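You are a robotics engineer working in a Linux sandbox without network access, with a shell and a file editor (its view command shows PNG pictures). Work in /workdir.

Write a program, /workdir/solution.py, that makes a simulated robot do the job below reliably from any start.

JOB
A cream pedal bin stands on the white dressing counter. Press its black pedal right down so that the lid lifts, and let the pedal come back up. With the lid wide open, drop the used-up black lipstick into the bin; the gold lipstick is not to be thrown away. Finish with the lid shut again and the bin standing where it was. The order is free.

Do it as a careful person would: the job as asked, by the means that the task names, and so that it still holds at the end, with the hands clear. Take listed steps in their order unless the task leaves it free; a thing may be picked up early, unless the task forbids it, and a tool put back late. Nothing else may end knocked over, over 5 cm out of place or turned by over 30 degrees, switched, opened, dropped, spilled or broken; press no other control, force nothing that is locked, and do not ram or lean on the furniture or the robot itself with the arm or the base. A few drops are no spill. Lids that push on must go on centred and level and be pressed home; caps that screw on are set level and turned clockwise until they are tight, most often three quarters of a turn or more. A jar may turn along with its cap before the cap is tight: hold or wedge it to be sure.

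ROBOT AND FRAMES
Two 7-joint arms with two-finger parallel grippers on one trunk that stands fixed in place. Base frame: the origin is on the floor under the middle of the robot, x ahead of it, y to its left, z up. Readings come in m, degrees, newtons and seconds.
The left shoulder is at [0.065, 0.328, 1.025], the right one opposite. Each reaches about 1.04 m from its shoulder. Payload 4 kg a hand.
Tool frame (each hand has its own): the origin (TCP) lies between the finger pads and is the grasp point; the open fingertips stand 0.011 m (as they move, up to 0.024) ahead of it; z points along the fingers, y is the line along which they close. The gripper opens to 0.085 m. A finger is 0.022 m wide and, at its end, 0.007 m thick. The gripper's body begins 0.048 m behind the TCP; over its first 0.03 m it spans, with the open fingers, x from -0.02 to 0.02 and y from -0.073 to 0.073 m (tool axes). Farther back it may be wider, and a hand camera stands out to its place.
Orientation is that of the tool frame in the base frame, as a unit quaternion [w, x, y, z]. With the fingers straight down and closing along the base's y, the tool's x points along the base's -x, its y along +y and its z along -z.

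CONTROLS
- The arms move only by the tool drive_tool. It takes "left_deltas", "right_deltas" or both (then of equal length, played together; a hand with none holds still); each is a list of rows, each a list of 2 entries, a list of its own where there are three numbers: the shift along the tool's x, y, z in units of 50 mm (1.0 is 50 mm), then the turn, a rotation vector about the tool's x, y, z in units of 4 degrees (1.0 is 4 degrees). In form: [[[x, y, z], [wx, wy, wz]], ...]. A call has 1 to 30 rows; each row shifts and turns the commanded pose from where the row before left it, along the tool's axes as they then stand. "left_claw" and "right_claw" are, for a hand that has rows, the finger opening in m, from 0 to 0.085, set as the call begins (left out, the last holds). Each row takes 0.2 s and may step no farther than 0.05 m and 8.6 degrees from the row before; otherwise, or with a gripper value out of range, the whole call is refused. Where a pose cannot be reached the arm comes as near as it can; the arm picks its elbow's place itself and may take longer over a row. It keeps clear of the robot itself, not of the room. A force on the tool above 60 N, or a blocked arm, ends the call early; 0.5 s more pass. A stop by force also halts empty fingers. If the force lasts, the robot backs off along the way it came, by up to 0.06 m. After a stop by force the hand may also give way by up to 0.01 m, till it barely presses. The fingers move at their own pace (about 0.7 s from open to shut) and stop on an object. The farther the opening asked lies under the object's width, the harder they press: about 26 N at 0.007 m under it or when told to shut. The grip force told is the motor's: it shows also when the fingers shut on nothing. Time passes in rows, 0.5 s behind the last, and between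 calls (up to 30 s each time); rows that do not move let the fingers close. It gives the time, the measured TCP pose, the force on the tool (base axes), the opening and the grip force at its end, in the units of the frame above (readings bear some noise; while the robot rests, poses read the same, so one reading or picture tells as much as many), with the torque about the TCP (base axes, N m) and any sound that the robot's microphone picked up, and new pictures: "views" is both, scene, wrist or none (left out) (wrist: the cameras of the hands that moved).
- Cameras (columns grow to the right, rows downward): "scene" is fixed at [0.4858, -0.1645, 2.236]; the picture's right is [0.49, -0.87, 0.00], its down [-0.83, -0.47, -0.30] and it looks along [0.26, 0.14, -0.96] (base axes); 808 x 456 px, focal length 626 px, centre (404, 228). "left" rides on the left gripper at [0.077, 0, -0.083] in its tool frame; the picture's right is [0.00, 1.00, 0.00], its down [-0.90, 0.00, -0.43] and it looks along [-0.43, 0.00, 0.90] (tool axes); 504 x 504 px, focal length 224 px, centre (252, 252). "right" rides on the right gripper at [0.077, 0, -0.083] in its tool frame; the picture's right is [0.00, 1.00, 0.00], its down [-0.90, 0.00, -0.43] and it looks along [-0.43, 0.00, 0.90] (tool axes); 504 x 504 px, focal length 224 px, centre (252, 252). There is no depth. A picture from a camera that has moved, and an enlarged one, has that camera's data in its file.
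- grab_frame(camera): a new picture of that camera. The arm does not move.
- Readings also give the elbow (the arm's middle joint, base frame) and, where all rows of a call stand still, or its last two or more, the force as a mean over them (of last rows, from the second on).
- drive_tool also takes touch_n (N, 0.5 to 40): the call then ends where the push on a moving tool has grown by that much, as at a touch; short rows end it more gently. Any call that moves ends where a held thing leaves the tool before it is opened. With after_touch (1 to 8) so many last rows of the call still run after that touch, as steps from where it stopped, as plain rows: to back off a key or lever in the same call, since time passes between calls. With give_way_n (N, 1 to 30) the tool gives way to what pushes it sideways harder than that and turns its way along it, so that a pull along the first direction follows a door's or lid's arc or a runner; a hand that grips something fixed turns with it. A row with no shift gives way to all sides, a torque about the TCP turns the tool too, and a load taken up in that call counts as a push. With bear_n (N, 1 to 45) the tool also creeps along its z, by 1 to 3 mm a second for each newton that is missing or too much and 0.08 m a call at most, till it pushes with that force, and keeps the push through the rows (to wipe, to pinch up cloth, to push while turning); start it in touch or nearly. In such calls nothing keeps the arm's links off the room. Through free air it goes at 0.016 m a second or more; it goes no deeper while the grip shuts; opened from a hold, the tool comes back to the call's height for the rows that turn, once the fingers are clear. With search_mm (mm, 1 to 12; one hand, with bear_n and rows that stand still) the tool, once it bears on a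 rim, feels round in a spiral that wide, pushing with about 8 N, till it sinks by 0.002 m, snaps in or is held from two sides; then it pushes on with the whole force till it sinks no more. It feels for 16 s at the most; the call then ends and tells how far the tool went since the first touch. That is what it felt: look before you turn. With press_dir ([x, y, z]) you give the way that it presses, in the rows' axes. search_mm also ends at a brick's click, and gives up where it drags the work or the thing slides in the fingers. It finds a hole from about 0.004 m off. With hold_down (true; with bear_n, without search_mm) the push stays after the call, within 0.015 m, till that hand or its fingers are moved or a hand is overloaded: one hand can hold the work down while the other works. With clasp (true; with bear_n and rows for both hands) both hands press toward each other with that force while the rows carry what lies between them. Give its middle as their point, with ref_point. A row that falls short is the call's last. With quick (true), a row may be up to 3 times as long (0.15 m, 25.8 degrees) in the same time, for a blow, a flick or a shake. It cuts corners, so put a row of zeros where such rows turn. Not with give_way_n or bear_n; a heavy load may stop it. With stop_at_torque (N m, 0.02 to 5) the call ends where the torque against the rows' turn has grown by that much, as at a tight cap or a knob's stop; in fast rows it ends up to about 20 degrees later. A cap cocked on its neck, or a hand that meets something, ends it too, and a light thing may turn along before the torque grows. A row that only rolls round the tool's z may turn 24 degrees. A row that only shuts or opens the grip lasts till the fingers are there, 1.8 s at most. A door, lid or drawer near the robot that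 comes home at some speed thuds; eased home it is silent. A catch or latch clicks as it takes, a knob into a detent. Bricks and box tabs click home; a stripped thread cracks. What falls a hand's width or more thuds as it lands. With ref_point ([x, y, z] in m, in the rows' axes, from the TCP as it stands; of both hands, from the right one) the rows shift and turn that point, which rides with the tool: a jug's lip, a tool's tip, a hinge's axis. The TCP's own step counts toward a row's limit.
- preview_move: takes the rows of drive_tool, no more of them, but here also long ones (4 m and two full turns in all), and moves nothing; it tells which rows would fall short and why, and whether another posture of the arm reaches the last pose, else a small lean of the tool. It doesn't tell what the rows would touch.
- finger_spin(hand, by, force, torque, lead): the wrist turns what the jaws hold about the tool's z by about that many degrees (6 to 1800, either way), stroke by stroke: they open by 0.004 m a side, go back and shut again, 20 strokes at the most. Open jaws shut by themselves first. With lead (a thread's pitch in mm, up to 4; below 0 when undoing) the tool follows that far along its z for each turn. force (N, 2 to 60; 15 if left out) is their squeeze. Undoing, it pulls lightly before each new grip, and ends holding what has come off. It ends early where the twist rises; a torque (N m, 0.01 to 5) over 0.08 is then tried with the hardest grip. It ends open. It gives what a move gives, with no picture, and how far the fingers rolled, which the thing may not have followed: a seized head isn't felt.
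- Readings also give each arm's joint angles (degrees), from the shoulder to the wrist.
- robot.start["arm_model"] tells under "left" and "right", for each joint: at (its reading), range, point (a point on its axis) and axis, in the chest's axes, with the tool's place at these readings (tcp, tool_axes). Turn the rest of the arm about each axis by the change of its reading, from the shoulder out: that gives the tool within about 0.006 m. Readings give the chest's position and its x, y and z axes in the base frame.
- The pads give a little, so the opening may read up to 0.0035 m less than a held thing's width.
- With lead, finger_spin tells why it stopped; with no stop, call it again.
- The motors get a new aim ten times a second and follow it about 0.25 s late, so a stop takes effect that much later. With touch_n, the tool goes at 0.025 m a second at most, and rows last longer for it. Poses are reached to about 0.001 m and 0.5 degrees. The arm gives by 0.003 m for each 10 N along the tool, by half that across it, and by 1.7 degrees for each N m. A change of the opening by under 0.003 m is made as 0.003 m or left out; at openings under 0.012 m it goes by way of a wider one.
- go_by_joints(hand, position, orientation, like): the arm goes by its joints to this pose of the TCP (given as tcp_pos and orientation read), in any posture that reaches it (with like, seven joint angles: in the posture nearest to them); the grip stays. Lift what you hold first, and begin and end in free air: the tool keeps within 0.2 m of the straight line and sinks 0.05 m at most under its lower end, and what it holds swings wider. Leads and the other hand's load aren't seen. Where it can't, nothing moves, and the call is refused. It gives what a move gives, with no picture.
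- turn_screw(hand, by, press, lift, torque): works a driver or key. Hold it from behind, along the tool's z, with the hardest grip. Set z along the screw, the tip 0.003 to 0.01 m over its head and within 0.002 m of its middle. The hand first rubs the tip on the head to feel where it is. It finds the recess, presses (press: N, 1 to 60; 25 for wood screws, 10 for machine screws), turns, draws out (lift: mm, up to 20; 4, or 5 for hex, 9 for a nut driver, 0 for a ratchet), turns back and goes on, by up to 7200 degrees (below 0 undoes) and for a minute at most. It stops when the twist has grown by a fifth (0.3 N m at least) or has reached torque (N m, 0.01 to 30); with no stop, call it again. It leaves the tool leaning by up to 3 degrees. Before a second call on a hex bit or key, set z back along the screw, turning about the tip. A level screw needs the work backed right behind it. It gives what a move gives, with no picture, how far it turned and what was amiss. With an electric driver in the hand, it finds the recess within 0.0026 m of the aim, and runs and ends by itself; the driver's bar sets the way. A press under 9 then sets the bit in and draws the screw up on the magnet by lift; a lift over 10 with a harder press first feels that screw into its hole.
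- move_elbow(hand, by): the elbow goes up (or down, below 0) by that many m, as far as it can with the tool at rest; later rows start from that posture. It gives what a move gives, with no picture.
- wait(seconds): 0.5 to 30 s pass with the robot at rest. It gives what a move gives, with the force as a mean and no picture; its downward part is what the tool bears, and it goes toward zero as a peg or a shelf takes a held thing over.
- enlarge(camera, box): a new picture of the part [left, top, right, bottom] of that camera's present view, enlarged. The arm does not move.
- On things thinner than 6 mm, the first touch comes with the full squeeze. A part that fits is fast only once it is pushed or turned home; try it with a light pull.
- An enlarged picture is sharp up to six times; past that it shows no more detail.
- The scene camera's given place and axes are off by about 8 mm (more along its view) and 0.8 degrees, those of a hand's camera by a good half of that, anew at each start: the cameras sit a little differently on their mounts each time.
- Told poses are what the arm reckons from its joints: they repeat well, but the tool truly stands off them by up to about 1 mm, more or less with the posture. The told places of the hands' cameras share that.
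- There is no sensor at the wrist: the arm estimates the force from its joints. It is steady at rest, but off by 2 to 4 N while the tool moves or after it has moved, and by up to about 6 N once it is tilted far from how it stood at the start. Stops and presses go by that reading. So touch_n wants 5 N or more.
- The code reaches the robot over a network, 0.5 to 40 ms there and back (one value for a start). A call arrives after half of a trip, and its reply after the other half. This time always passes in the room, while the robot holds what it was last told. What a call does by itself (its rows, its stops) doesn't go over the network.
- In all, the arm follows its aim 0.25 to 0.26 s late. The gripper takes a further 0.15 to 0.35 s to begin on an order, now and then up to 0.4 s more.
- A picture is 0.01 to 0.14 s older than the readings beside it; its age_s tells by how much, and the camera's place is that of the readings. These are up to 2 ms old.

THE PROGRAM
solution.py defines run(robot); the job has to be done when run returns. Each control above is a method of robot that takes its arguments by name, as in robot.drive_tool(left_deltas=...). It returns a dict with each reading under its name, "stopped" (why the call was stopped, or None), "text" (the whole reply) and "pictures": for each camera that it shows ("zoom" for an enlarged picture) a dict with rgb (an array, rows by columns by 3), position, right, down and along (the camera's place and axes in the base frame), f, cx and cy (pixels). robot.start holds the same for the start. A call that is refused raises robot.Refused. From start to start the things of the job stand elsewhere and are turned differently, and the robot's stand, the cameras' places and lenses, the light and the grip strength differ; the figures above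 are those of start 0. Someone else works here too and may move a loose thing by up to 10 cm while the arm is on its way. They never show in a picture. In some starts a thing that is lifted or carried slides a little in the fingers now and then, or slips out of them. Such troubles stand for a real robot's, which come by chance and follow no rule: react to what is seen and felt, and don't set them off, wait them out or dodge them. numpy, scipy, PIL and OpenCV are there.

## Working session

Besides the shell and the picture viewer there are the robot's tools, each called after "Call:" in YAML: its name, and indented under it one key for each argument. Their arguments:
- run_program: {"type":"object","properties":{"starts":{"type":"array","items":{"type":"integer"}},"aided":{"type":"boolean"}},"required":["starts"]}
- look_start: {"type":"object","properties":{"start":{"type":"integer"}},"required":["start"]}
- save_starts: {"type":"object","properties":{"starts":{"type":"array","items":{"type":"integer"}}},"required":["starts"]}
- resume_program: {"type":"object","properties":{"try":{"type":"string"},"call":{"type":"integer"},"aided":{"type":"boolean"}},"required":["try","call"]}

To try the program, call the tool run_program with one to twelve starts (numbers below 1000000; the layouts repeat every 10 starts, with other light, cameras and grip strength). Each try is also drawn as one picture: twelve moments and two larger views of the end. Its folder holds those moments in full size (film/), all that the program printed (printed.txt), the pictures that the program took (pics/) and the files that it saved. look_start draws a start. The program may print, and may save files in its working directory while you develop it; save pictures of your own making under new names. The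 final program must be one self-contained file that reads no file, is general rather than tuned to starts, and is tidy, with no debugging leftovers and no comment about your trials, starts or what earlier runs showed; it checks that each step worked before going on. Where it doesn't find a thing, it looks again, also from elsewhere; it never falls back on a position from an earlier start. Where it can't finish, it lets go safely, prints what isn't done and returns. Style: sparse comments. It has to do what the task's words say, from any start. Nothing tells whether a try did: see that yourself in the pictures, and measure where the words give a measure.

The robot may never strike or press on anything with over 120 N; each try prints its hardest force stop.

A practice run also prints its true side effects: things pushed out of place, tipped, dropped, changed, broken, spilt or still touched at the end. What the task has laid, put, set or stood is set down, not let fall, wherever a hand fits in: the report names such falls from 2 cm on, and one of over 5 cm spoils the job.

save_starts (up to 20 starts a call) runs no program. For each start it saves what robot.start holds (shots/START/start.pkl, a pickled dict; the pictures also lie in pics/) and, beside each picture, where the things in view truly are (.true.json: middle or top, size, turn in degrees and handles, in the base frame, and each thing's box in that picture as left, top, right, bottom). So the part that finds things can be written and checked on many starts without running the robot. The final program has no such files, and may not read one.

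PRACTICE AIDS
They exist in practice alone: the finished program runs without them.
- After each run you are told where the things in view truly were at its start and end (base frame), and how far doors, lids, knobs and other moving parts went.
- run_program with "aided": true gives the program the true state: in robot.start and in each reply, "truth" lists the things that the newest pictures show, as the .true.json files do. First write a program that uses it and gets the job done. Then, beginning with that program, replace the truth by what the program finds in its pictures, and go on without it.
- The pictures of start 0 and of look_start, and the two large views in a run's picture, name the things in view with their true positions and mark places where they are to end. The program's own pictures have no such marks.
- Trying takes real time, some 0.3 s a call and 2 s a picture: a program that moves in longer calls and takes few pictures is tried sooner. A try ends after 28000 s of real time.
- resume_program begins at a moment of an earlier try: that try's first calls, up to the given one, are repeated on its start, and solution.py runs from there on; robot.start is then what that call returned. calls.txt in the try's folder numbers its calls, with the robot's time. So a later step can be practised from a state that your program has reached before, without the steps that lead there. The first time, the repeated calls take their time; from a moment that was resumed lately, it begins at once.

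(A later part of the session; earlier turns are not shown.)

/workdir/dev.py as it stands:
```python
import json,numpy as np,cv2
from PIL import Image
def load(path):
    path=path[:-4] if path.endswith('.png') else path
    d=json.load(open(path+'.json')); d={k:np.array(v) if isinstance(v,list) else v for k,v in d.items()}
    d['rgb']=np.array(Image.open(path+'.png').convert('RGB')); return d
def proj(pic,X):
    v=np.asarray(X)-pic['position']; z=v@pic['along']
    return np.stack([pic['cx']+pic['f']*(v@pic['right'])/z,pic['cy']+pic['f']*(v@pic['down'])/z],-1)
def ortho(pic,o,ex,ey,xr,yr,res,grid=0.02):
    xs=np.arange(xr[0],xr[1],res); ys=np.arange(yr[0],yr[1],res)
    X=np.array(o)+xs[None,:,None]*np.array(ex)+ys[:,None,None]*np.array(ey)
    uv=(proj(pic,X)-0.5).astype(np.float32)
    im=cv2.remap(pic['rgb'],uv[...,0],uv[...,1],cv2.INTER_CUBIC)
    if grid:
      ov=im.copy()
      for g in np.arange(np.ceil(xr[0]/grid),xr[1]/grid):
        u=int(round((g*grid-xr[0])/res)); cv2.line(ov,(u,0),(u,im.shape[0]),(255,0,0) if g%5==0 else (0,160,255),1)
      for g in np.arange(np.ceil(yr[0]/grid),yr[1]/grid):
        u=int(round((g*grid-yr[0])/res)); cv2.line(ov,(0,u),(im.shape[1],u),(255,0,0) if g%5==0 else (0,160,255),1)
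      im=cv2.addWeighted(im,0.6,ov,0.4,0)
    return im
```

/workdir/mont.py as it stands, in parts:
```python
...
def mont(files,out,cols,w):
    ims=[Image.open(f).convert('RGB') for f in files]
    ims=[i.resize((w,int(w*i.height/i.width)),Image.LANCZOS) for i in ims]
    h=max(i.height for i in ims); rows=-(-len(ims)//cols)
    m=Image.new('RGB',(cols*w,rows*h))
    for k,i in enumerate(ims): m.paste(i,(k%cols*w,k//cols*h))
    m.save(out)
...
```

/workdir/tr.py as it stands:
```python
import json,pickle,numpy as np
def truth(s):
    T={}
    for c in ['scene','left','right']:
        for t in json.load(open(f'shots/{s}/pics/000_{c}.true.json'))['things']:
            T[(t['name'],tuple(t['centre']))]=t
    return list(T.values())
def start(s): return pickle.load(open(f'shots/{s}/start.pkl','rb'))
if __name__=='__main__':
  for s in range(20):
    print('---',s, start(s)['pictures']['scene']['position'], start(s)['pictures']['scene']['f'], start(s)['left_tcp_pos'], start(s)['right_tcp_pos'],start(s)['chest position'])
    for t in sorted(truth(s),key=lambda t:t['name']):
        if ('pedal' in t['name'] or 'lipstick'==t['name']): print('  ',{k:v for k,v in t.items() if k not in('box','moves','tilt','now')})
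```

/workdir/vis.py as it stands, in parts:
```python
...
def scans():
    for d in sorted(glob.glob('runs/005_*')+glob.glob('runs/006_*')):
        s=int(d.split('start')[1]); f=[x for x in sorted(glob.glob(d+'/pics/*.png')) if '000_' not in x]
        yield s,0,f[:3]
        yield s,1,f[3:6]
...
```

```bash
cd /workdir && cat src/d_body.py src/e_job.py src/b_stub.py src/dev_log.py
```

```text
class Body:
    """The robot's controls, in terms of poses in the base frame."""

    def __init__(self, robot):
        self.robot, self.state = robot, robot.start
        chest, axes = np.array(robot.start["chest position"]), np.array(robot.start["chest axes"])
        self.arms = {hand: Arm(robot.start["arm_model"][hand], chest, axes) for hand in HANDS}

    def joints(self, hand):
        return np.radians(self.state[hand + "_joint angles"])

    def pose(self, hand):
        R = Rotation.from_quat(np.roll(self.state[hand + "_orientation"], -1)).as_matrix()
        return np.array(self.state[hand + "_tcp_pos"]), R

    def opening(self, hand):
        return self.state[hand + "_opening"]

    def force(self, hand):
        return np.array(self.state[hand + "_ft_force"])

    def holding(self, hand):
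        return 0.012 < self.opening(hand) < 0.03

    def balls(self, hand, q=None):
        C, r = self.arms[hand].balls((self.joints(hand) if q is None else q)[None], hand_balls(self.opening(hand)))
        return C[0], r

    def picture(self, camera):
        return self.robot.grab_frame(camera=camera)["pictures"][camera]

    def wait(self, seconds):
        self.state = self.robot.wait(seconds=seconds)

    def grip(self, hand, opening):
        self.state = self.robot.drive_tool(**{hand + "_deltas": [[[0, 0, 0], [0, 0, 0]]], hand + "_claw": opening})
        self.wait(0.5)

    def shift(self, hand, by, step=0.02, turn=(0, 0, 0), **options):
        """Moves the tool in a straight line; tells whether it got through without a stop."""
        R = self.pose(hand)[1]
        rows = int(np.clip(np.ceil(max(np.linalg.norm(by) / step, np.linalg.norm(turn) / 0.08)), 1, 30))
        turn = np.array(turn) / rows
        deltas = [[(Rotation.from_rotvec(-k * turn).apply(by @ R) / rows / 0.05).tolist(),
                   (np.degrees(turn) / 4).tolist()] for k in range(rows)]
        self.state = self.robot.drive_tool(**{hand + "_deltas": deltas}, **options)
        log('shift',hand,np.round(by,3),self.state[hand+'_tcp_pos'],self.force(hand),self.opening(hand),self.state['stopped'],state=self.state) #DEV
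        return not self.state["stopped"]

    def slide(self, hand, p, R, step=0.02, **options):
        p0, R0 = self.pose(hand)
        return self.shift(hand, p - p0, step, Rotation.from_matrix(R0.T @ R).as_rotvec(), **options)

    def swing(self, hand, goal):
        """Goes by the joints, in legs so short that the tool stays near each leg's chord."""
        arm, start = self.arms[hand], self.joints(hand)
        p, R = arm.forward(line(start, goal, 12))[:2]
        chord = line(self.pose(hand)[0], p[-1], 12)
        if np.linalg.norm(p - chord, axis=1).max() > 0.06 or (chord - p)[:, 2].max() > 0.03:
            if np.abs(goal - start).max() > 0.3:
                return self.swing(hand, (start + goal) / 2) and self.swing(hand, goal)
        orientation = np.roll(Rotation.from_matrix(R[-1]).as_quat(), 1).tolist()
        try:
            self.state = self.robot.go_by_joints(hand=hand, position=p[-1].tolist(), orientation=orientation,
                                                 like=np.degrees(goal).tolist())
        except self.robot.Refused as e:
            log('REFUSED',hand,e,np.degrees(start).round(),np.degrees(goal).round()) #DEV
            return False
        log('swing',hand,np.degrees(goal).round(),'off',np.degrees(self.joints(hand)-goal).round(),self.state['stopped'],state=self.state) #DEV
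        return not self.state["stopped"] and np.abs(self.joints(hand) - goal).max() < 0.6


def other_hand(hand):
    return HANDS[1 - HANDS.index(hand)]


class Job:
    def __init__(self, robot):
        self.body = Body(robot)
        self.eyes = Eyes(self.body)
        self.room = None

    def plans(self, hand, action, other=None):
        return best_plans(self.room, hand, self.body.arms[hand], self.body.joints(hand), action, other)

    def travel(self, plans, loaded=False):
        """Takes the arm to the start of the first plan that it finds a way to."""
        for plan in plans[:12:3]:
            hand, arm = plan.hand, self.body.arms[plan.hand]
            balls, other = hand_balls(self.body.opening(hand), loaded), self.body.balls(other_hand(hand))

            def gap(q):
                C, r = arm.balls(q, balls)
                least = np.minimum(self.room.gap(C, r, (self.room.lid,)), robot_gap(arm, C, r, other))
                return np.minimum(least, self.room.over(C[:, 0])) if loaded else least

            path = joint_path(arm, self.body.joints(hand), plan.q[0], gap)
            log('travel',hand,'cost %.1f gap %.3f tilt %.0f'%(plan.cost,plan.gap,np.degrees(np.arccos(-plan.R[2,2]))),path and len(path)) #DEV
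            if path and all(self.body.swing(hand, q) for q in path[1:]):
                return plan
            if loaded and not self.body.holding(hand):
                raise Setback("the lipstick slipped out of the fingers")
        raise Setback("no free way for the arm")

    def rest(self, hand):
        action = resting(self.room, self.body.arms[hand])
        self.travel(self.plans(hand, action, self.body.balls(other_hand(hand))))

    def best_hand(self, action):
        found = [plans for plans in (self.plans(hand, action) for hand in HANDS) if plans]
        if not found:
            raise Setback("out of reach")
        return min(found, key=lambda plans: plans[0].cost)

    def make_way(self, plans):
        """Takes the other arm back if it stands near these plans."""
        hand = plans[0].hand
        arm, other = self.body.arms[hand], self.body.balls(other_hand(hand))
        q = np.vstack([line(self.body.joints(hand), plans[0].q[0], 8)] + [plan.q for plan in plans[:12:3]])
        if robot_gap(arm, *arm.balls(q, plans[0].balls), other).min() < 0.08:
            self.rest(other_hand(hand))
        return plans

    def scan(self, target, distance):
        plan = self.travel(self.make_way(self.best_hand(looking(self.room, target, distance))))
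        pictures = [self.body.picture(plan.hand)]
        for point in plan.points[1:]:
            self.body.slide(plan.hand, point, plan.R)
            pictures.append(self.body.picture(plan.hand))
        return pictures

    def follow(self, plan, *steps, **options):
        return all(self.body.slide(plan.hand, plan.points[k], plan.R, **options) for k in steps)

    def press(self, plan):
        body, hand = self.body, plan.hand
        self.follow(plan, 6)
        body.picture(hand)
        body.slide(hand, plan.points[-1] + UP * 0.004, plan.R, step=0.004, touch_n=40)
        for _ in range(10):
            z, f = body.pose(hand)[0][2], body.force(hand)[2]
            body.shift(hand, -UP * 0.0025)
            if z - body.pose(hand)[0][2] < 0.0012 and body.force(hand)[2] > f + 2.5:
                break
        log('pressed depth vs plan',body.pose(hand)[0][2]-plan.points[-1][2]) #DEV
        tr(body.robot.grab_frame(camera='scene')) #DEV

    def open_lid(self):
        options = []
        for hand in HANDS:
            presses = self.plans(hand, pressing(self.room))
            if presses:
                widen = pushing_lid(self.room, LID_LIFTED, 91)
                pushes = self.plans(other_hand(hand), widen, self.body.balls(hand, presses[0].q[-1]))
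                if pushes:
                    options.append((presses[0].cost + pushes[0].cost, presses))
        presses = min(options, key=lambda option: option[0])[1]
        self.make_way(presses)
        for hand in HANDS:
            self.body.grip(hand, 0.0)
        press = self.travel(presses)
        self.press(press)
        self.room.lid = LID_LIFTED
        push = self.travel(self.plans(other_hand(press.hand), widen, self.body.balls(press.hand)))
        self.follow(push, 3)
        self.body.picture(push.hand)
        self.follow(push, 5, 7, step=0.008, touch_n=8)
        self.body.wait(1)
        tr(self.body.robot.grab_frame(camera='scene')) #DEV
        self.follow(push, 3, 0)
        self.room.lid = LID_WIDE
        self.follow(press, 6, step=0.008)
        self.follow(press, 0)
        self.rest(press.hand)
        self.rest(push.hand)
        tr(self.body.robot.grab_frame(camera='scene')) #DEV

    def throw(self, stick):
        options = []
        for hand in HANDS:
            drops = self.plans(hand, dropping(self.room))
            for opening in (0.07, 0.048):
                grasps = self.plans(hand, grasping(self.room, stick, opening))
                if grasps and drops:
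                    options.append((grasps[0].cost + drops[0].cost, opening, grasps))
        _, opening, grasps = min(options, key=lambda option: option[0])
        hand = grasps[0].hand
        self.body.grip(hand, opening)
        grasp = self.travel(self.make_way(grasps))
        self.body.picture(hand)
        self.follow(grasp, 6)
        tr(self.body.robot.grab_frame(camera=hand)) #DEV
        self.follow(grasp, 9, step=0.01, touch_n=10)
        self.body.grip(hand, 0.0)
        log('grip',self.body.opening(hand)) #DEV
        self.follow(grasp, 6, 0)
        self.body.picture(hand)
        drop = self.travel(self.plans(hand, dropping(self.room), self.body.balls(other_hand(hand))), loaded=True)
        self.follow(drop, 2)
        self.body.picture(hand)
        self.body.grip(hand, DROP_OPENING)
        log('dropped',state=self.body.state) #DEV
        tr(self.body.robot.grab_frame(camera=hand)) #DEV
        self.follow(drop, 0)

    def shut_lid(self):
        plans = self.make_way(self.best_hand(pushing_lid(self.room, LID_WIDE, 73)))
        self.body.grip(plans[0].hand, 0.0)
        push = self.travel(plans)
        self.follow(push, 3)
        self.follow(push, 5, 7, step=0.008, touch_n=8)
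        self.body.wait(2)
        log('shut',state=self.body.state) #DEV
        self.follow(push, 3, 0)
        self.room.lid = 0.0
        for hand in HANDS:
            self.rest(hand)
        tr(self.body.robot.grab_frame(camera='scene')) #DEV


def run(robot):
    job = Job(robot)
    job.room, stick = job.eyes.stub()
    job.scan(job.room.bin.pedal, 0.45)
    job.scan(stick.centre, 0.45)
    job.open_lid()
    job.throw(stick)
    job.shut_lid()

class Stick:
    def __init__(self, centre, yaw=None):
        self.centre, self.lying, self.yaw = np.array(centre), yaw is not None, yaw or 0.0
class Eyes:
    def __init__(self, body): self.body = body
    def stub(self):
        b=[t for t in self.body.robot.start['truth'] if t['name']=='pedal bin'][0]
        s=min(L,key=lambda k:np.linalg.norm(np.array(L[k][0])-b['centre'][:2]))
        c,a,n,e,l=lay(s); room=Room(Bin(*c,a),n,e)
        return room,Stick(l)

def log(*a,state=None):
    extra=''
    if state is not None:
        known=('time','left_','right_','chest','left j','right j')
        extra=' t=%s '%state['time']+' | '.join(l for l in state['text'].split('\n') if not l.startswith(known))
    print(*a,extra)
def tr(o):
    print('   TRUTH',[(t['name'],t.get('now',t['centre'])) for t in o.get('truth',[]) if 'pedal' in t['name'] or t['name']=='lipstick'])
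```

```bash
cd /workdir && cat src/b_see.py; cat vis.py; cat t8.py
```

```text
class View:
    """A picture with its camera; what the robot's own balls hide counts as unseen."""

    def __init__(self, picture, centres, radii):
        self.eye = np.array(picture["position"], float)
        self.axes = np.array([picture[name] for name in ("right", "down", "along")], float)
        self.f, self.middle = picture["f"], np.array([picture["cx"], picture["cy"]]) - 0.5
        self.rgb = np.asarray(picture["rgb"], np.float32)
        hidden = np.zeros(self.rgb.shape[:2], np.uint8)
        shell = np.array([heading(a) * np.cos(b) + UP * np.sin(b) for a in circle(12) for b in (-1.3, -0.65, 0, 0.65, 1.3)])
        for centre, radius in zip(centres, radii):
            if (centre - self.eye) @ self.axes[2] > radius:
                outline = np.clip(self.project(centre + 1.1 * radius * shell), -5000, 5000)
                cv2.fillConvexPoly(hidden, cv2.convexHull(outline.astype(np.int32)), 1)
        self.blank = np.where(hidden, np.nan, 0).astype(np.float32)
        self.levels = {}

    def project(self, X):
        local = (X - self.eye) @ self.axes.T
        return self.middle + self.f * local[..., :2] / np.maximum(local[..., 2:], 1e-3)

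    def sample(self, image, X):
        uv = self.project(X).astype(np.float32)
        flat = np.resize(uv, (uv.size // 2048 + 1, 1024, 2))
        values = cv2.remap(image, flat, None, cv2.INTER_LINEAR, borderValue=(np.nan,) * 3)
        return values.reshape(-1, *image.shape[2:])[:uv.size // 2].reshape(uv.shape[:-1] + image.shape[2:])

    def level(self, X, blur=0.6):
        """The strongest colour channel: low for black alone, nan where unseen."""
        if blur not in self.levels:
            self.levels[blur] = cv2.GaussianBlur(self.rgb.max(2), (0, 0), blur) + self.blank
        return self.sample(self.levels[blur], X)

    def contrast(self, X, across, pixels):
        """How much lighter it is on the side of X that across points to."""
        step = across * pixels * ((X - self.eye) @ self.axes[2])[..., None] / self.f
        light, dark = self.level(X + step, 0.5 * pixels), self.level(X - step, 0.5 * pixels)
        return (light - dark) / (light + dark + 10)


def circle(count):
    return np.linspace(0, 2 * np.pi, count, endpoint=False)


def grid(centre, reach, step):
    xs, ys = (np.arange(-half, half + step / 2, step) for half in np.broadcast_to(reach, 2))
    return np.stack(np.meshgrid(xs, ys), -1).reshape(-1, 2) + centre[:2]


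G=dict(r0=0.124,z0=0.802,r1=0.121,z1=0.82,r2=0.122,z2=1.136,r3=0.124,z3=1.148,pf=0.176,ps=0.046,pz=0.84,tf=0.144,ts=0.037,tz=1.151)
def ring_edges(lid_shut):
    """Rows of point, tangent and the way to the light side for the bin's round edges, in its own frame."""
    out = heading(circle(36))
    rings = [(G['r0'], G['z0'], out - UP), (G['r1'], G['z1'], UP - out), (G['r2'], G['z2'], out - UP)]
    rings += [(G['r3'], G['z3'], UP - out)] * lid_shut
    return np.vstack([np.stack([out * r + UP * z, np.cross(UP, out), light], 1) for r, z, light in rings])


def front_edges(lid_shut):
    """The same for the outlines of the pedal and of the lid's tab."""
    rows = []
    for root, tip, half, z in [(0.135, G['pf'], G['ps'], G['pz'])] + [(0.127, G['tf'], G['ts'], G['tz'])] * lid_shut:
        rows += [[(tip, side, z), (0, 1, 0), (1, 0, 0)] for side in np.linspace(0.008 - half, half - 0.008, 7)]
        rows += [[(front, way * half, z), (1, 0, 0), (0, way, 0)]
                 for front in np.linspace(root, tip - 0.008, 4) for way in (-1, 1)]
    return np.array(rows)


def behind_bin(X, eye, centre):
    """Whether the bin's body stands between the points and the eye."""
    ray, start = eye - X, X[..., :2] - centre[..., :2]
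    last = np.clip((RIM + 0.006 - X[..., 2]) / np.maximum(ray[..., 2], 1e-6), 0, 1)
    share = np.clip(-np.sum(start * ray[..., :2], -1) / np.sum(ray[..., :2] ** 2, -1), 0, last)
    return np.linalg.norm(start + share[..., None] * ray[..., :2], axis=-1) < 0.1205


def edge_contrasts(views, edges, poses, pixels):
    """Contrast at each edge in each view for rows of x, y and yaw of the bin; nan where unseen."""
    front = heading(poses[:, 2])
    frames = np.stack([front, np.cross(UP, front), np.broadcast_to(UP, front.shape)], 1)
    centres = (poses * (1, 1, 0))[:, None]
    X, tangent, light = (edges[:, k] @ frames for k in range(3))
    X += centres
    found = []
    for view in views:
        across = unit(np.cross(tangent, view.eye - X))
        across *= np.sign(np.sum(across * light, -1, keepdims=True))
        found.append(np.where(behind_bin(X, view.eye, centres), np.nan, view.contrast(X, across, pixels)))
    return np.hstack(found)


def fit_bin(views, centre, reach, lid_shut):
    """The bin that best fits the views within reach of centre, and the share of its edges that show."""
    rings, fronts = ring_edges(lid_shut), front_edges(lid_shut)

    def best(poses, edges, pixels, cap):
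        parts = np.array_split(poses, 1 + len(poses) // 1000)
        scores = [np.nansum(np.clip(edge_contrasts(views, edges, part, pixels), -cap, cap), 1) for part in parts]
        return poses[np.argmax(np.concatenate(scores))]

    pose = best(np.pad(grid(centre, reach, 0.006), ((0, 0), (0, 1))), rings, 2.5, 0.1)
    pose = best(np.pad(grid(pose, 0.009, 0.0015), ((0, 0), (0, 1))), rings, 1.2, 0.3)
    pose = best(pose + np.outer(circle(240), UP), fronts, 2.5, 0.4)
    edges = np.vstack([rings, fronts])
    for spread in (0.003, 0.0015, 0.0007):
        pose = best(np.vstack([pose, pose + rng.normal(0, spread, (150, 3)) * (1, 1, 7)]), edges, 1.2, 1)
    found = edge_contrasts(views, edges, pose[None], 1.5)[0]
    return Bin(*pose), np.sum(found > 0.04) / (np.sum(np.isfinite(found)) + 10)


def find_lid(view):
    """Middle of the smooth, light disc of the lid's size in a view from above, and how clearly it shows."""
    spots = np.pad(grid(np.array([0.7, 0.0]), (0.45, 0.85), 0.005), ((0, 0), (0, 1)), constant_values=RIM)
    spots = spots[np.hypot(spots[:, 0], spots[:, 1]) < 1.2]
    out = heading(circle(48))
    rim = np.array([view.contrast(spots + BIN_R * way, -way, 2.5) for way in out])
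    inside = np.array([view.contrast(spots + r * way, -way, 2.5) for way in out[::4] for r in (0.04, 0.07, 0.1)])
    score = np.nansum(np.clip(rim / 0.06, -1, 1), 0) / 48 - np.nansum(np.minimum(np.abs(inside) / 0.15, 1), 0) / 36
    return spots[np.argmax(score)], score.max()


def find_counter(view, centre):
    """Inward direction and offset of the long edge between counter and floor in front of the bin."""
    inward = heading(np.radians(np.arange(-75, 75.1, 0.5)))[:, None, None]
    before = np.arange(0.08, 0.4, 0.003)[:, None, None]
    X = centre + UP * TOP - before * inward + np.linspace(-0.8, 0.8, 80)[:, None] * np.cross(UP, inward)
    steps = [np.where(behind_bin(X, view.eye, centre), np.nan, view.contrast(X, inward, pixels)) for pixels in (2, 8)]
    score = np.nansum(np.clip(np.minimum(*steps) / 0.04, -1, 1), -1)
    i, j = np.unravel_index(np.argmax(score), score.shape)
    return inward[i, 0, 0], inward[i, 0, 0] @ centre - before[j, 0, 0], score.max()/80, score[np.abs(np.arange(len(score))-i)>12].max()/80


ZT=0.009
def mount_error(view, p, R, opening):
    """How far the hand's camera sits off its told place, in the tool frame, as its open pads show."""
    w, rows = opening / 2, []
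    for way in (-1, 1):
        rows += [[(0.011, way * (w + y), ZT), (0, 1, 0), (0, 0, 1)] for y in (0.001, 0.003, 0.005)]
        rows += [[(x, way * w, ZT), (1, 0, 0), (0, -way, 0)] for x in np.linspace(-0.006, 0.008, 4)]
        rows += [[(-0.011, way * w, z), (0, 0, 1), (0, -way, 0)] for z in np.linspace(-0.02, 0.004, 6)]
        rows += [[(0.011, way * (w + 0.007), z), (0, 0, 1), (0, way, 0)] for z in (0.003, 0.005, 0.007)]
    X, tangent, light = np.moveaxis(np.array(rows) @ R.T, 1, 0)
    across = silhouette_normals(X + p, tangent, light, view.eye)
    error = np.zeros(3)
    for spread, pixels in ((0.004, 4), (0.002, 2), (0.0007, 1.2), (0.0003, 1.2)):
        errors = error + rng.normal(0, spread, (1500, 3))
        scores = np.minimum(view.contrast(X + p - errors[:, None] @ R.T, across, pixels), 0.3).mean(1)
        error = errors[np.argmax(scores)]
    return error, scores.max()


def silhouette_normals(X, tangent, light, eye):
    across = unit(np.cross(tangent, eye - X))
    return across * np.sign(np.sum(across * light, -1, keepdims=True))
import sys,glob,os,time,re
exec(open('src/a_geo.py').read()+open('src/b_see.py').read()+open('src/c_plan.py').read()+open('src/d_body.py').read())
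from tr import start
from layouts import lay
from dev import load
np.set_printoptions(precision=3,suppress=True,linewidth=200)
class Rb:
    def __init__(s,st): s.start=st
def scene_view(s):
    d=start(s); b=Body(Rb(d)); L=[b.balls(h) for h in HANDS]
    return View(d['pictures']['scene'],np.vstack([l[0] for l in L]),np.hstack([l[1] for l in L])+0.015)
def hand_view(path,opening=0.085):
    p=load(path); ax=np.array([p['right'],p['down'],p['along']])
    cam=np.array([[0,1,0],[-0.9,0,-0.43],[-0.43,0,0.9]]); cam=unit(cam); R=ax.T@cam
    tcp=p['position']-R@CAMERA; hb=hand_balls(opening)[:12]
    return View(p,tcp+hb[:,:3]@R.T,hb[:,3])
def scans():
    for d in sorted(glob.glob('runs/005_*')+glob.glob('runs/006_*')):
        s=int(d.split('start')[1]); f=[x for x in sorted(glob.glob(d+'/pics/*.png')) if '000_' not in x]
        yield s,0,f[:3]
        yield s,1,f[3:6]
def draw(v,b,shut=True,scale=1):
    im=cv2.resize(np.where(np.isnan(v.blank)[...,None],v.rgb*0.5+[60,0,0],v.rgb).astype(np.uint8),None,fx=scale,fy=scale,interpolation=cv2.INTER_CUBIC)
    e=np.vstack([ring_edges(shut),front_edges(shut)]); X=b.point(*e[:,0].T); vis=~behind_bin(X,v.eye,b.centre)
    for u in v.project(X[vis]): cv2.circle(im,tuple(np.clip((u+0.5)*scale,-9999,9999).astype(int)),1,(255,0,0),-1)
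    return im
def wrap(a): return (a+np.pi)%(2*np.pi)-np.pi
exec(open('vis.py').read())
def fc(view, centre, mode):
    inward = heading(np.radians(np.arange(-75, 75.1, 0.5)))[:, None, None]
    before = np.arange(0.06, 0.4, 0.003)[:, None, None]
    X = centre + UP * TOP - before * inward + np.linspace(-0.9, 0.9, 90)[:, None] * np.cross(UP, inward)
    white=np.log(cv2.GaussianBlur(view.rgb.min(2),(0,0),1)+10)+view.blank
    S=lambda d: view.sample(white,X+inward*d)
    if mode==0: st=np.minimum(S(0.005)-S(-0.005),S(0.02)-S(-0.02)); cap=0.1
    if mode==1: st=np.minimum(S(0.005),S(0.025))-np.maximum(S(-0.005),S(-0.025)); cap=0.1
    if mode==2: st=np.minimum(S(0.005),S(0.025))-np.maximum(S(-0.005),S(-0.025)); cap=0.15
    st=np.where(behind_bin(X, view.eye, centre), np.nan,st)
    score = np.nansum(np.clip(st / cap, 0 if mode!=0 else -1, 1), -1)/90
    i, j = np.unravel_index(np.argmax(score), score.shape)
    return inward[i, 0, 0], before[j, 0, 0], score.max(), score[np.abs(np.arange(len(score))-i)>12].max()
for s in range(int(sys.argv[1]),int(sys.argv[2])):
    v=scene_view(s); c,a,n,e,l=lay(s); o=''
    for m in range(3):
        n2,e2,s1,s2=fc(v,np.array([*c,0]),m); o+=' | deg %5.1f d %6.3f %.2f %.2f r %.1f'%(np.degrees(np.cross(n,n2)[2]),e2-(np.array(c)@n[:2]-e-0.03),s1,s2,s1/s2)
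    print(s,o,flush=True)
```

```bash
cd /workdir && cat layouts.py tr.py dev.py; ls runs runs/006_start0 runs/006_start0/pics; cat t9.py t10.py | head -80; ls shots | head -50
```

```text
import numpy as np
# bin xy, pedal dir, counter yaw, black lipstick xy (development only)
L={0:((0.796,-0.058),135.6,45,(0.643,0.134)),1:((0.707,-0.073),-178.7,0,(0.75,0.14)),2:((0.666,-0.201),-134.4,-45,(0.912,-0.007)),
3:((0.667,0.053),143.2,45,(0.573,0.205)),4:((0.665,0.341),-80.7,0,(0.7,0.59)),5:((0.719,-0.17),-128,-45,(0.983,0.064)),
6:((0.811,0.035),132.3,45,(0.643,0.276)),7:((0.528,0.366),-136.2,45,(0.396,0.523)),8:((0.754,-0.199),-129.7,-45,(0.983,-0.007)),9:((0.667,-0.268),-54,-45,(0.841,-0.148))}
def lay(s):
    c,a,y,l=L[s%10]; n=np.array([np.cos(np.radians(y)),np.sin(np.radians(y)),0])
    return c,np.radians(a),n,float(n[:2]@l-0.15),np.array([*l,0.836])
import json,pickle,numpy as np
def truth(s):
    T={}
    for c in ['scene','left','right']:
        for t in json.load(open(f'shots/{s}/pics/000_{c}.true.json'))['things']:
            T[(t['name'],tuple(t['centre']))]=t
    return list(T.values())
def start(s): return pickle.load(open(f'shots/{s}/start.pkl','rb'))
if __name__=='__main__':
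  for s in range(20):
    print('---',s, start(s)['pictures']['scene']['position'], start(s)['pictures']['scene']['f'], start(s)['left_tcp_pos'], start(s)['right_tcp_pos'],start(s)['chest position'])
    for t in sorted(truth(s),key=lambda t:t['name']):
        if ('pedal' in t['name'] or 'lipstick'==t['name']): print('  ',{k:v for k,v in t.items() if k not in('box','moves','tilt','now')})
import json,numpy as np,cv2
from PIL import Image
def load(path):
    path=path[:-4] if path.endswith('.png') else path
    d=json.load(open(path+'.json')); d={k:np.array(v) if isinstance(v,list) else v for k,v in d.items()}
    d['rgb']=np.array(Image.open(path+'.png').convert('RGB')); return d
def proj(pic,X):
    v=np.asarray(X)-pic['position']; z=v@pic['along']
    return np.stack([pic['cx']+pic['f']*(v@pic['right'])/z,pic['cy']+pic['f']*(v@pic['down'])/z],-1)
def ortho(pic,o,ex,ey,xr,yr,res,grid=0.02):
    xs=np.arange(xr[0],xr[1],res); ys=np.arange(yr[0],yr[1],res)
    X=np.array(o)+xs[None,:,None]*np.array(ex)+ys[:,None,None]*np.array(ey)
    uv=(proj(pic,X)-0.5).astype(np.float32)
    im=cv2.remap(pic['rgb'],uv[...,0],uv[...,1],cv2.INTER_CUBIC)
    if grid:
      ov=im.copy()
      for g in np.arange(np.ceil(xr[0]/grid),xr[1]/grid):
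        u=int(round((g*grid-xr[0])/res)); cv2.line(ov,(u,0),(u,im.shape[0]),(255,0,0) if g%5==0 else (0,160,255),1)
      for g in np.arange(np.ceil(yr[0]/grid),yr[1]/grid):
        u=int(round((g*grid-yr[0])/res)); cv2.line(ov,(0,u),(im.shape[1],u),(255,0,0) if g%5==0 else (0,160,255),1)
      im=cv2.addWeighted(im,0.6,ov,0.4,0)
    return im
runs:
002_start9
003_start1
004_start4
005_start4
006_start0
006_start1
006_start2
006_start3
006_start5
006_start6
006_start7
006_start8
006_start9
007_start5
009_start4
010_start4

runs/006_start0:
calls.txt
film
film.png
pics
printed.txt
solution.py

runs/006_start0/pics:
000_left.json
000_left.png
000_right.json
000_right.png
000_scene.json
000_scene.png
002_left.json
002_left.png
005_left.json
005_left.png
007_left.json
007_left.png
009_left.json
009_left.png
012_left.json
012_left.png
014_left.json
014_left.png
023_left.json
023_left.png
027_scene.json
027_scene.png
032_right.json
032_right.png
037_scene.json
037_scene.png
049_scene.json
049_scene.png
055_left.json
055_left.png
058_left.json
058_left.png
066_left.json
066_left.png
071_left.json
071_left.png
074_left.json
074_left.png
096_scene.json
096_scene.png
exec(open('vis.py').read())
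sets=[]
for s,k,f in scans():
    vs=[hand_view(x) for x in f]; c,a,n,e,l=lay(s)
    b,q=fit_bin(vs,np.array(c)+0.015,0.045,True)
    print(s,k,'err mm',((b.pose[:2]-c)*1000).round(1),'yaw',np.degrees(wrap(b.pose[2]-a)).round(1),'q %.2f'%q,flush=True)
    cv2.imwrite(f'pics/w{s}_{k}.png',draw(vs[1],b,scale=2)[...,::-1])
    if k==0: sets.append([vs,b.pose.copy(),np.array([*c,a])])
def score(edges,vs,p): return np.nansum(edge_contrasts(vs,edges,p[None],1.0))
for it in range(3):
    for key in G:
        vals=G[key]+np.arange(-8,9)*0.001; sc=[]
        for v in vals:
            G[key]=v; e=np.vstack([ring_edges(True),front_edges(True)]); sc.append(sum(score(e,vs,p) for vs,p,t in sets))
        G[key]=round(float(vals[np.argmax(sc)]),4)
    e=np.vstack([ring_edges(True),front_edges(True)])
    for S in sets:
        r=minimize(lambda x:-score(e,S[0],S[1]+x*[1,1,7]),np.zeros(3),method='Nelder-Mead',options=dict(initial_simplex=np.vstack([np.zeros(3),0.002*np.eye(3)]),xatol=1e-4,fatol=1e-2)); S[1]=S[1]+r.x*[1,1,7]
    print(G,max(sc)); print(np.array([(S[1]-S[2])*[1000,1000,57.3] for S in sets]).round(1).T)
exec(open('vis.py').read())
from tr import truth
T={}
for s in range(40):
    c,a,n,e,l=lay(s); e+=0.03; t=np.cross(UP,n)
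    for x in truth(s):
        if 'pedal' in x['name']: continue
        p=np.array(x['centre']); T.setdefault(x['name'],set()).add((round(p@n-e,2),round((p-l)@t,2),round(p[2],2),tuple(x.get('size',()))))
for k in sorted(T): print(k,sorted(T[k])[:2])
0
1
10
11
12
13
14
15
16
17
18
19
2
20
21
22
23
24
25
26
27
28
29
3
30
31
32
33
34
35
36
37
38
39
4
5
6
7
8
9
```

View /workdir/start0/pics/000_scene.png

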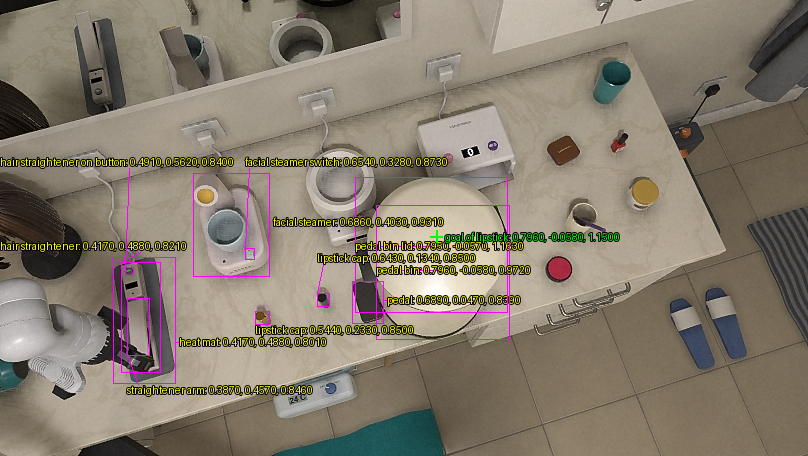

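```bash
cd /workdir && cat mont.py && python - <<'E'
exec(open('vis.py').read())
fs=[f[1] for s,k,f in scans() if k==1]
os.system('python mont.py pics/m.png 4 400 '+' '.join(fs))
fs=[f[1] for s,k,f in scans() if k==0]
os.system('python mont.py pics/m2.png 4 400 '+' '.join(fs))
E
```

```text
import sys
from PIL import Image
def mont(files,out,cols,w):
    ims=[Image.open(f).convert('RGB') for f in files]
    ims=[i.resize((w,int(w*i.height/i.width)),Image.LANCZOS) for i in ims]
    h=max(i.height for i in ims); rows=-(-len(ims)//cols)
    m=Image.new('RGB',(cols*w,rows*h))
    for k,i in enumerate(ims): m.paste(i,(k%cols*w,k//cols*h))
    m.save(out)
if __name__=='__main__': mont(sys.argv[4:],sys.argv[1],int(sys.argv[2]),int(sys.argv[3]))
```

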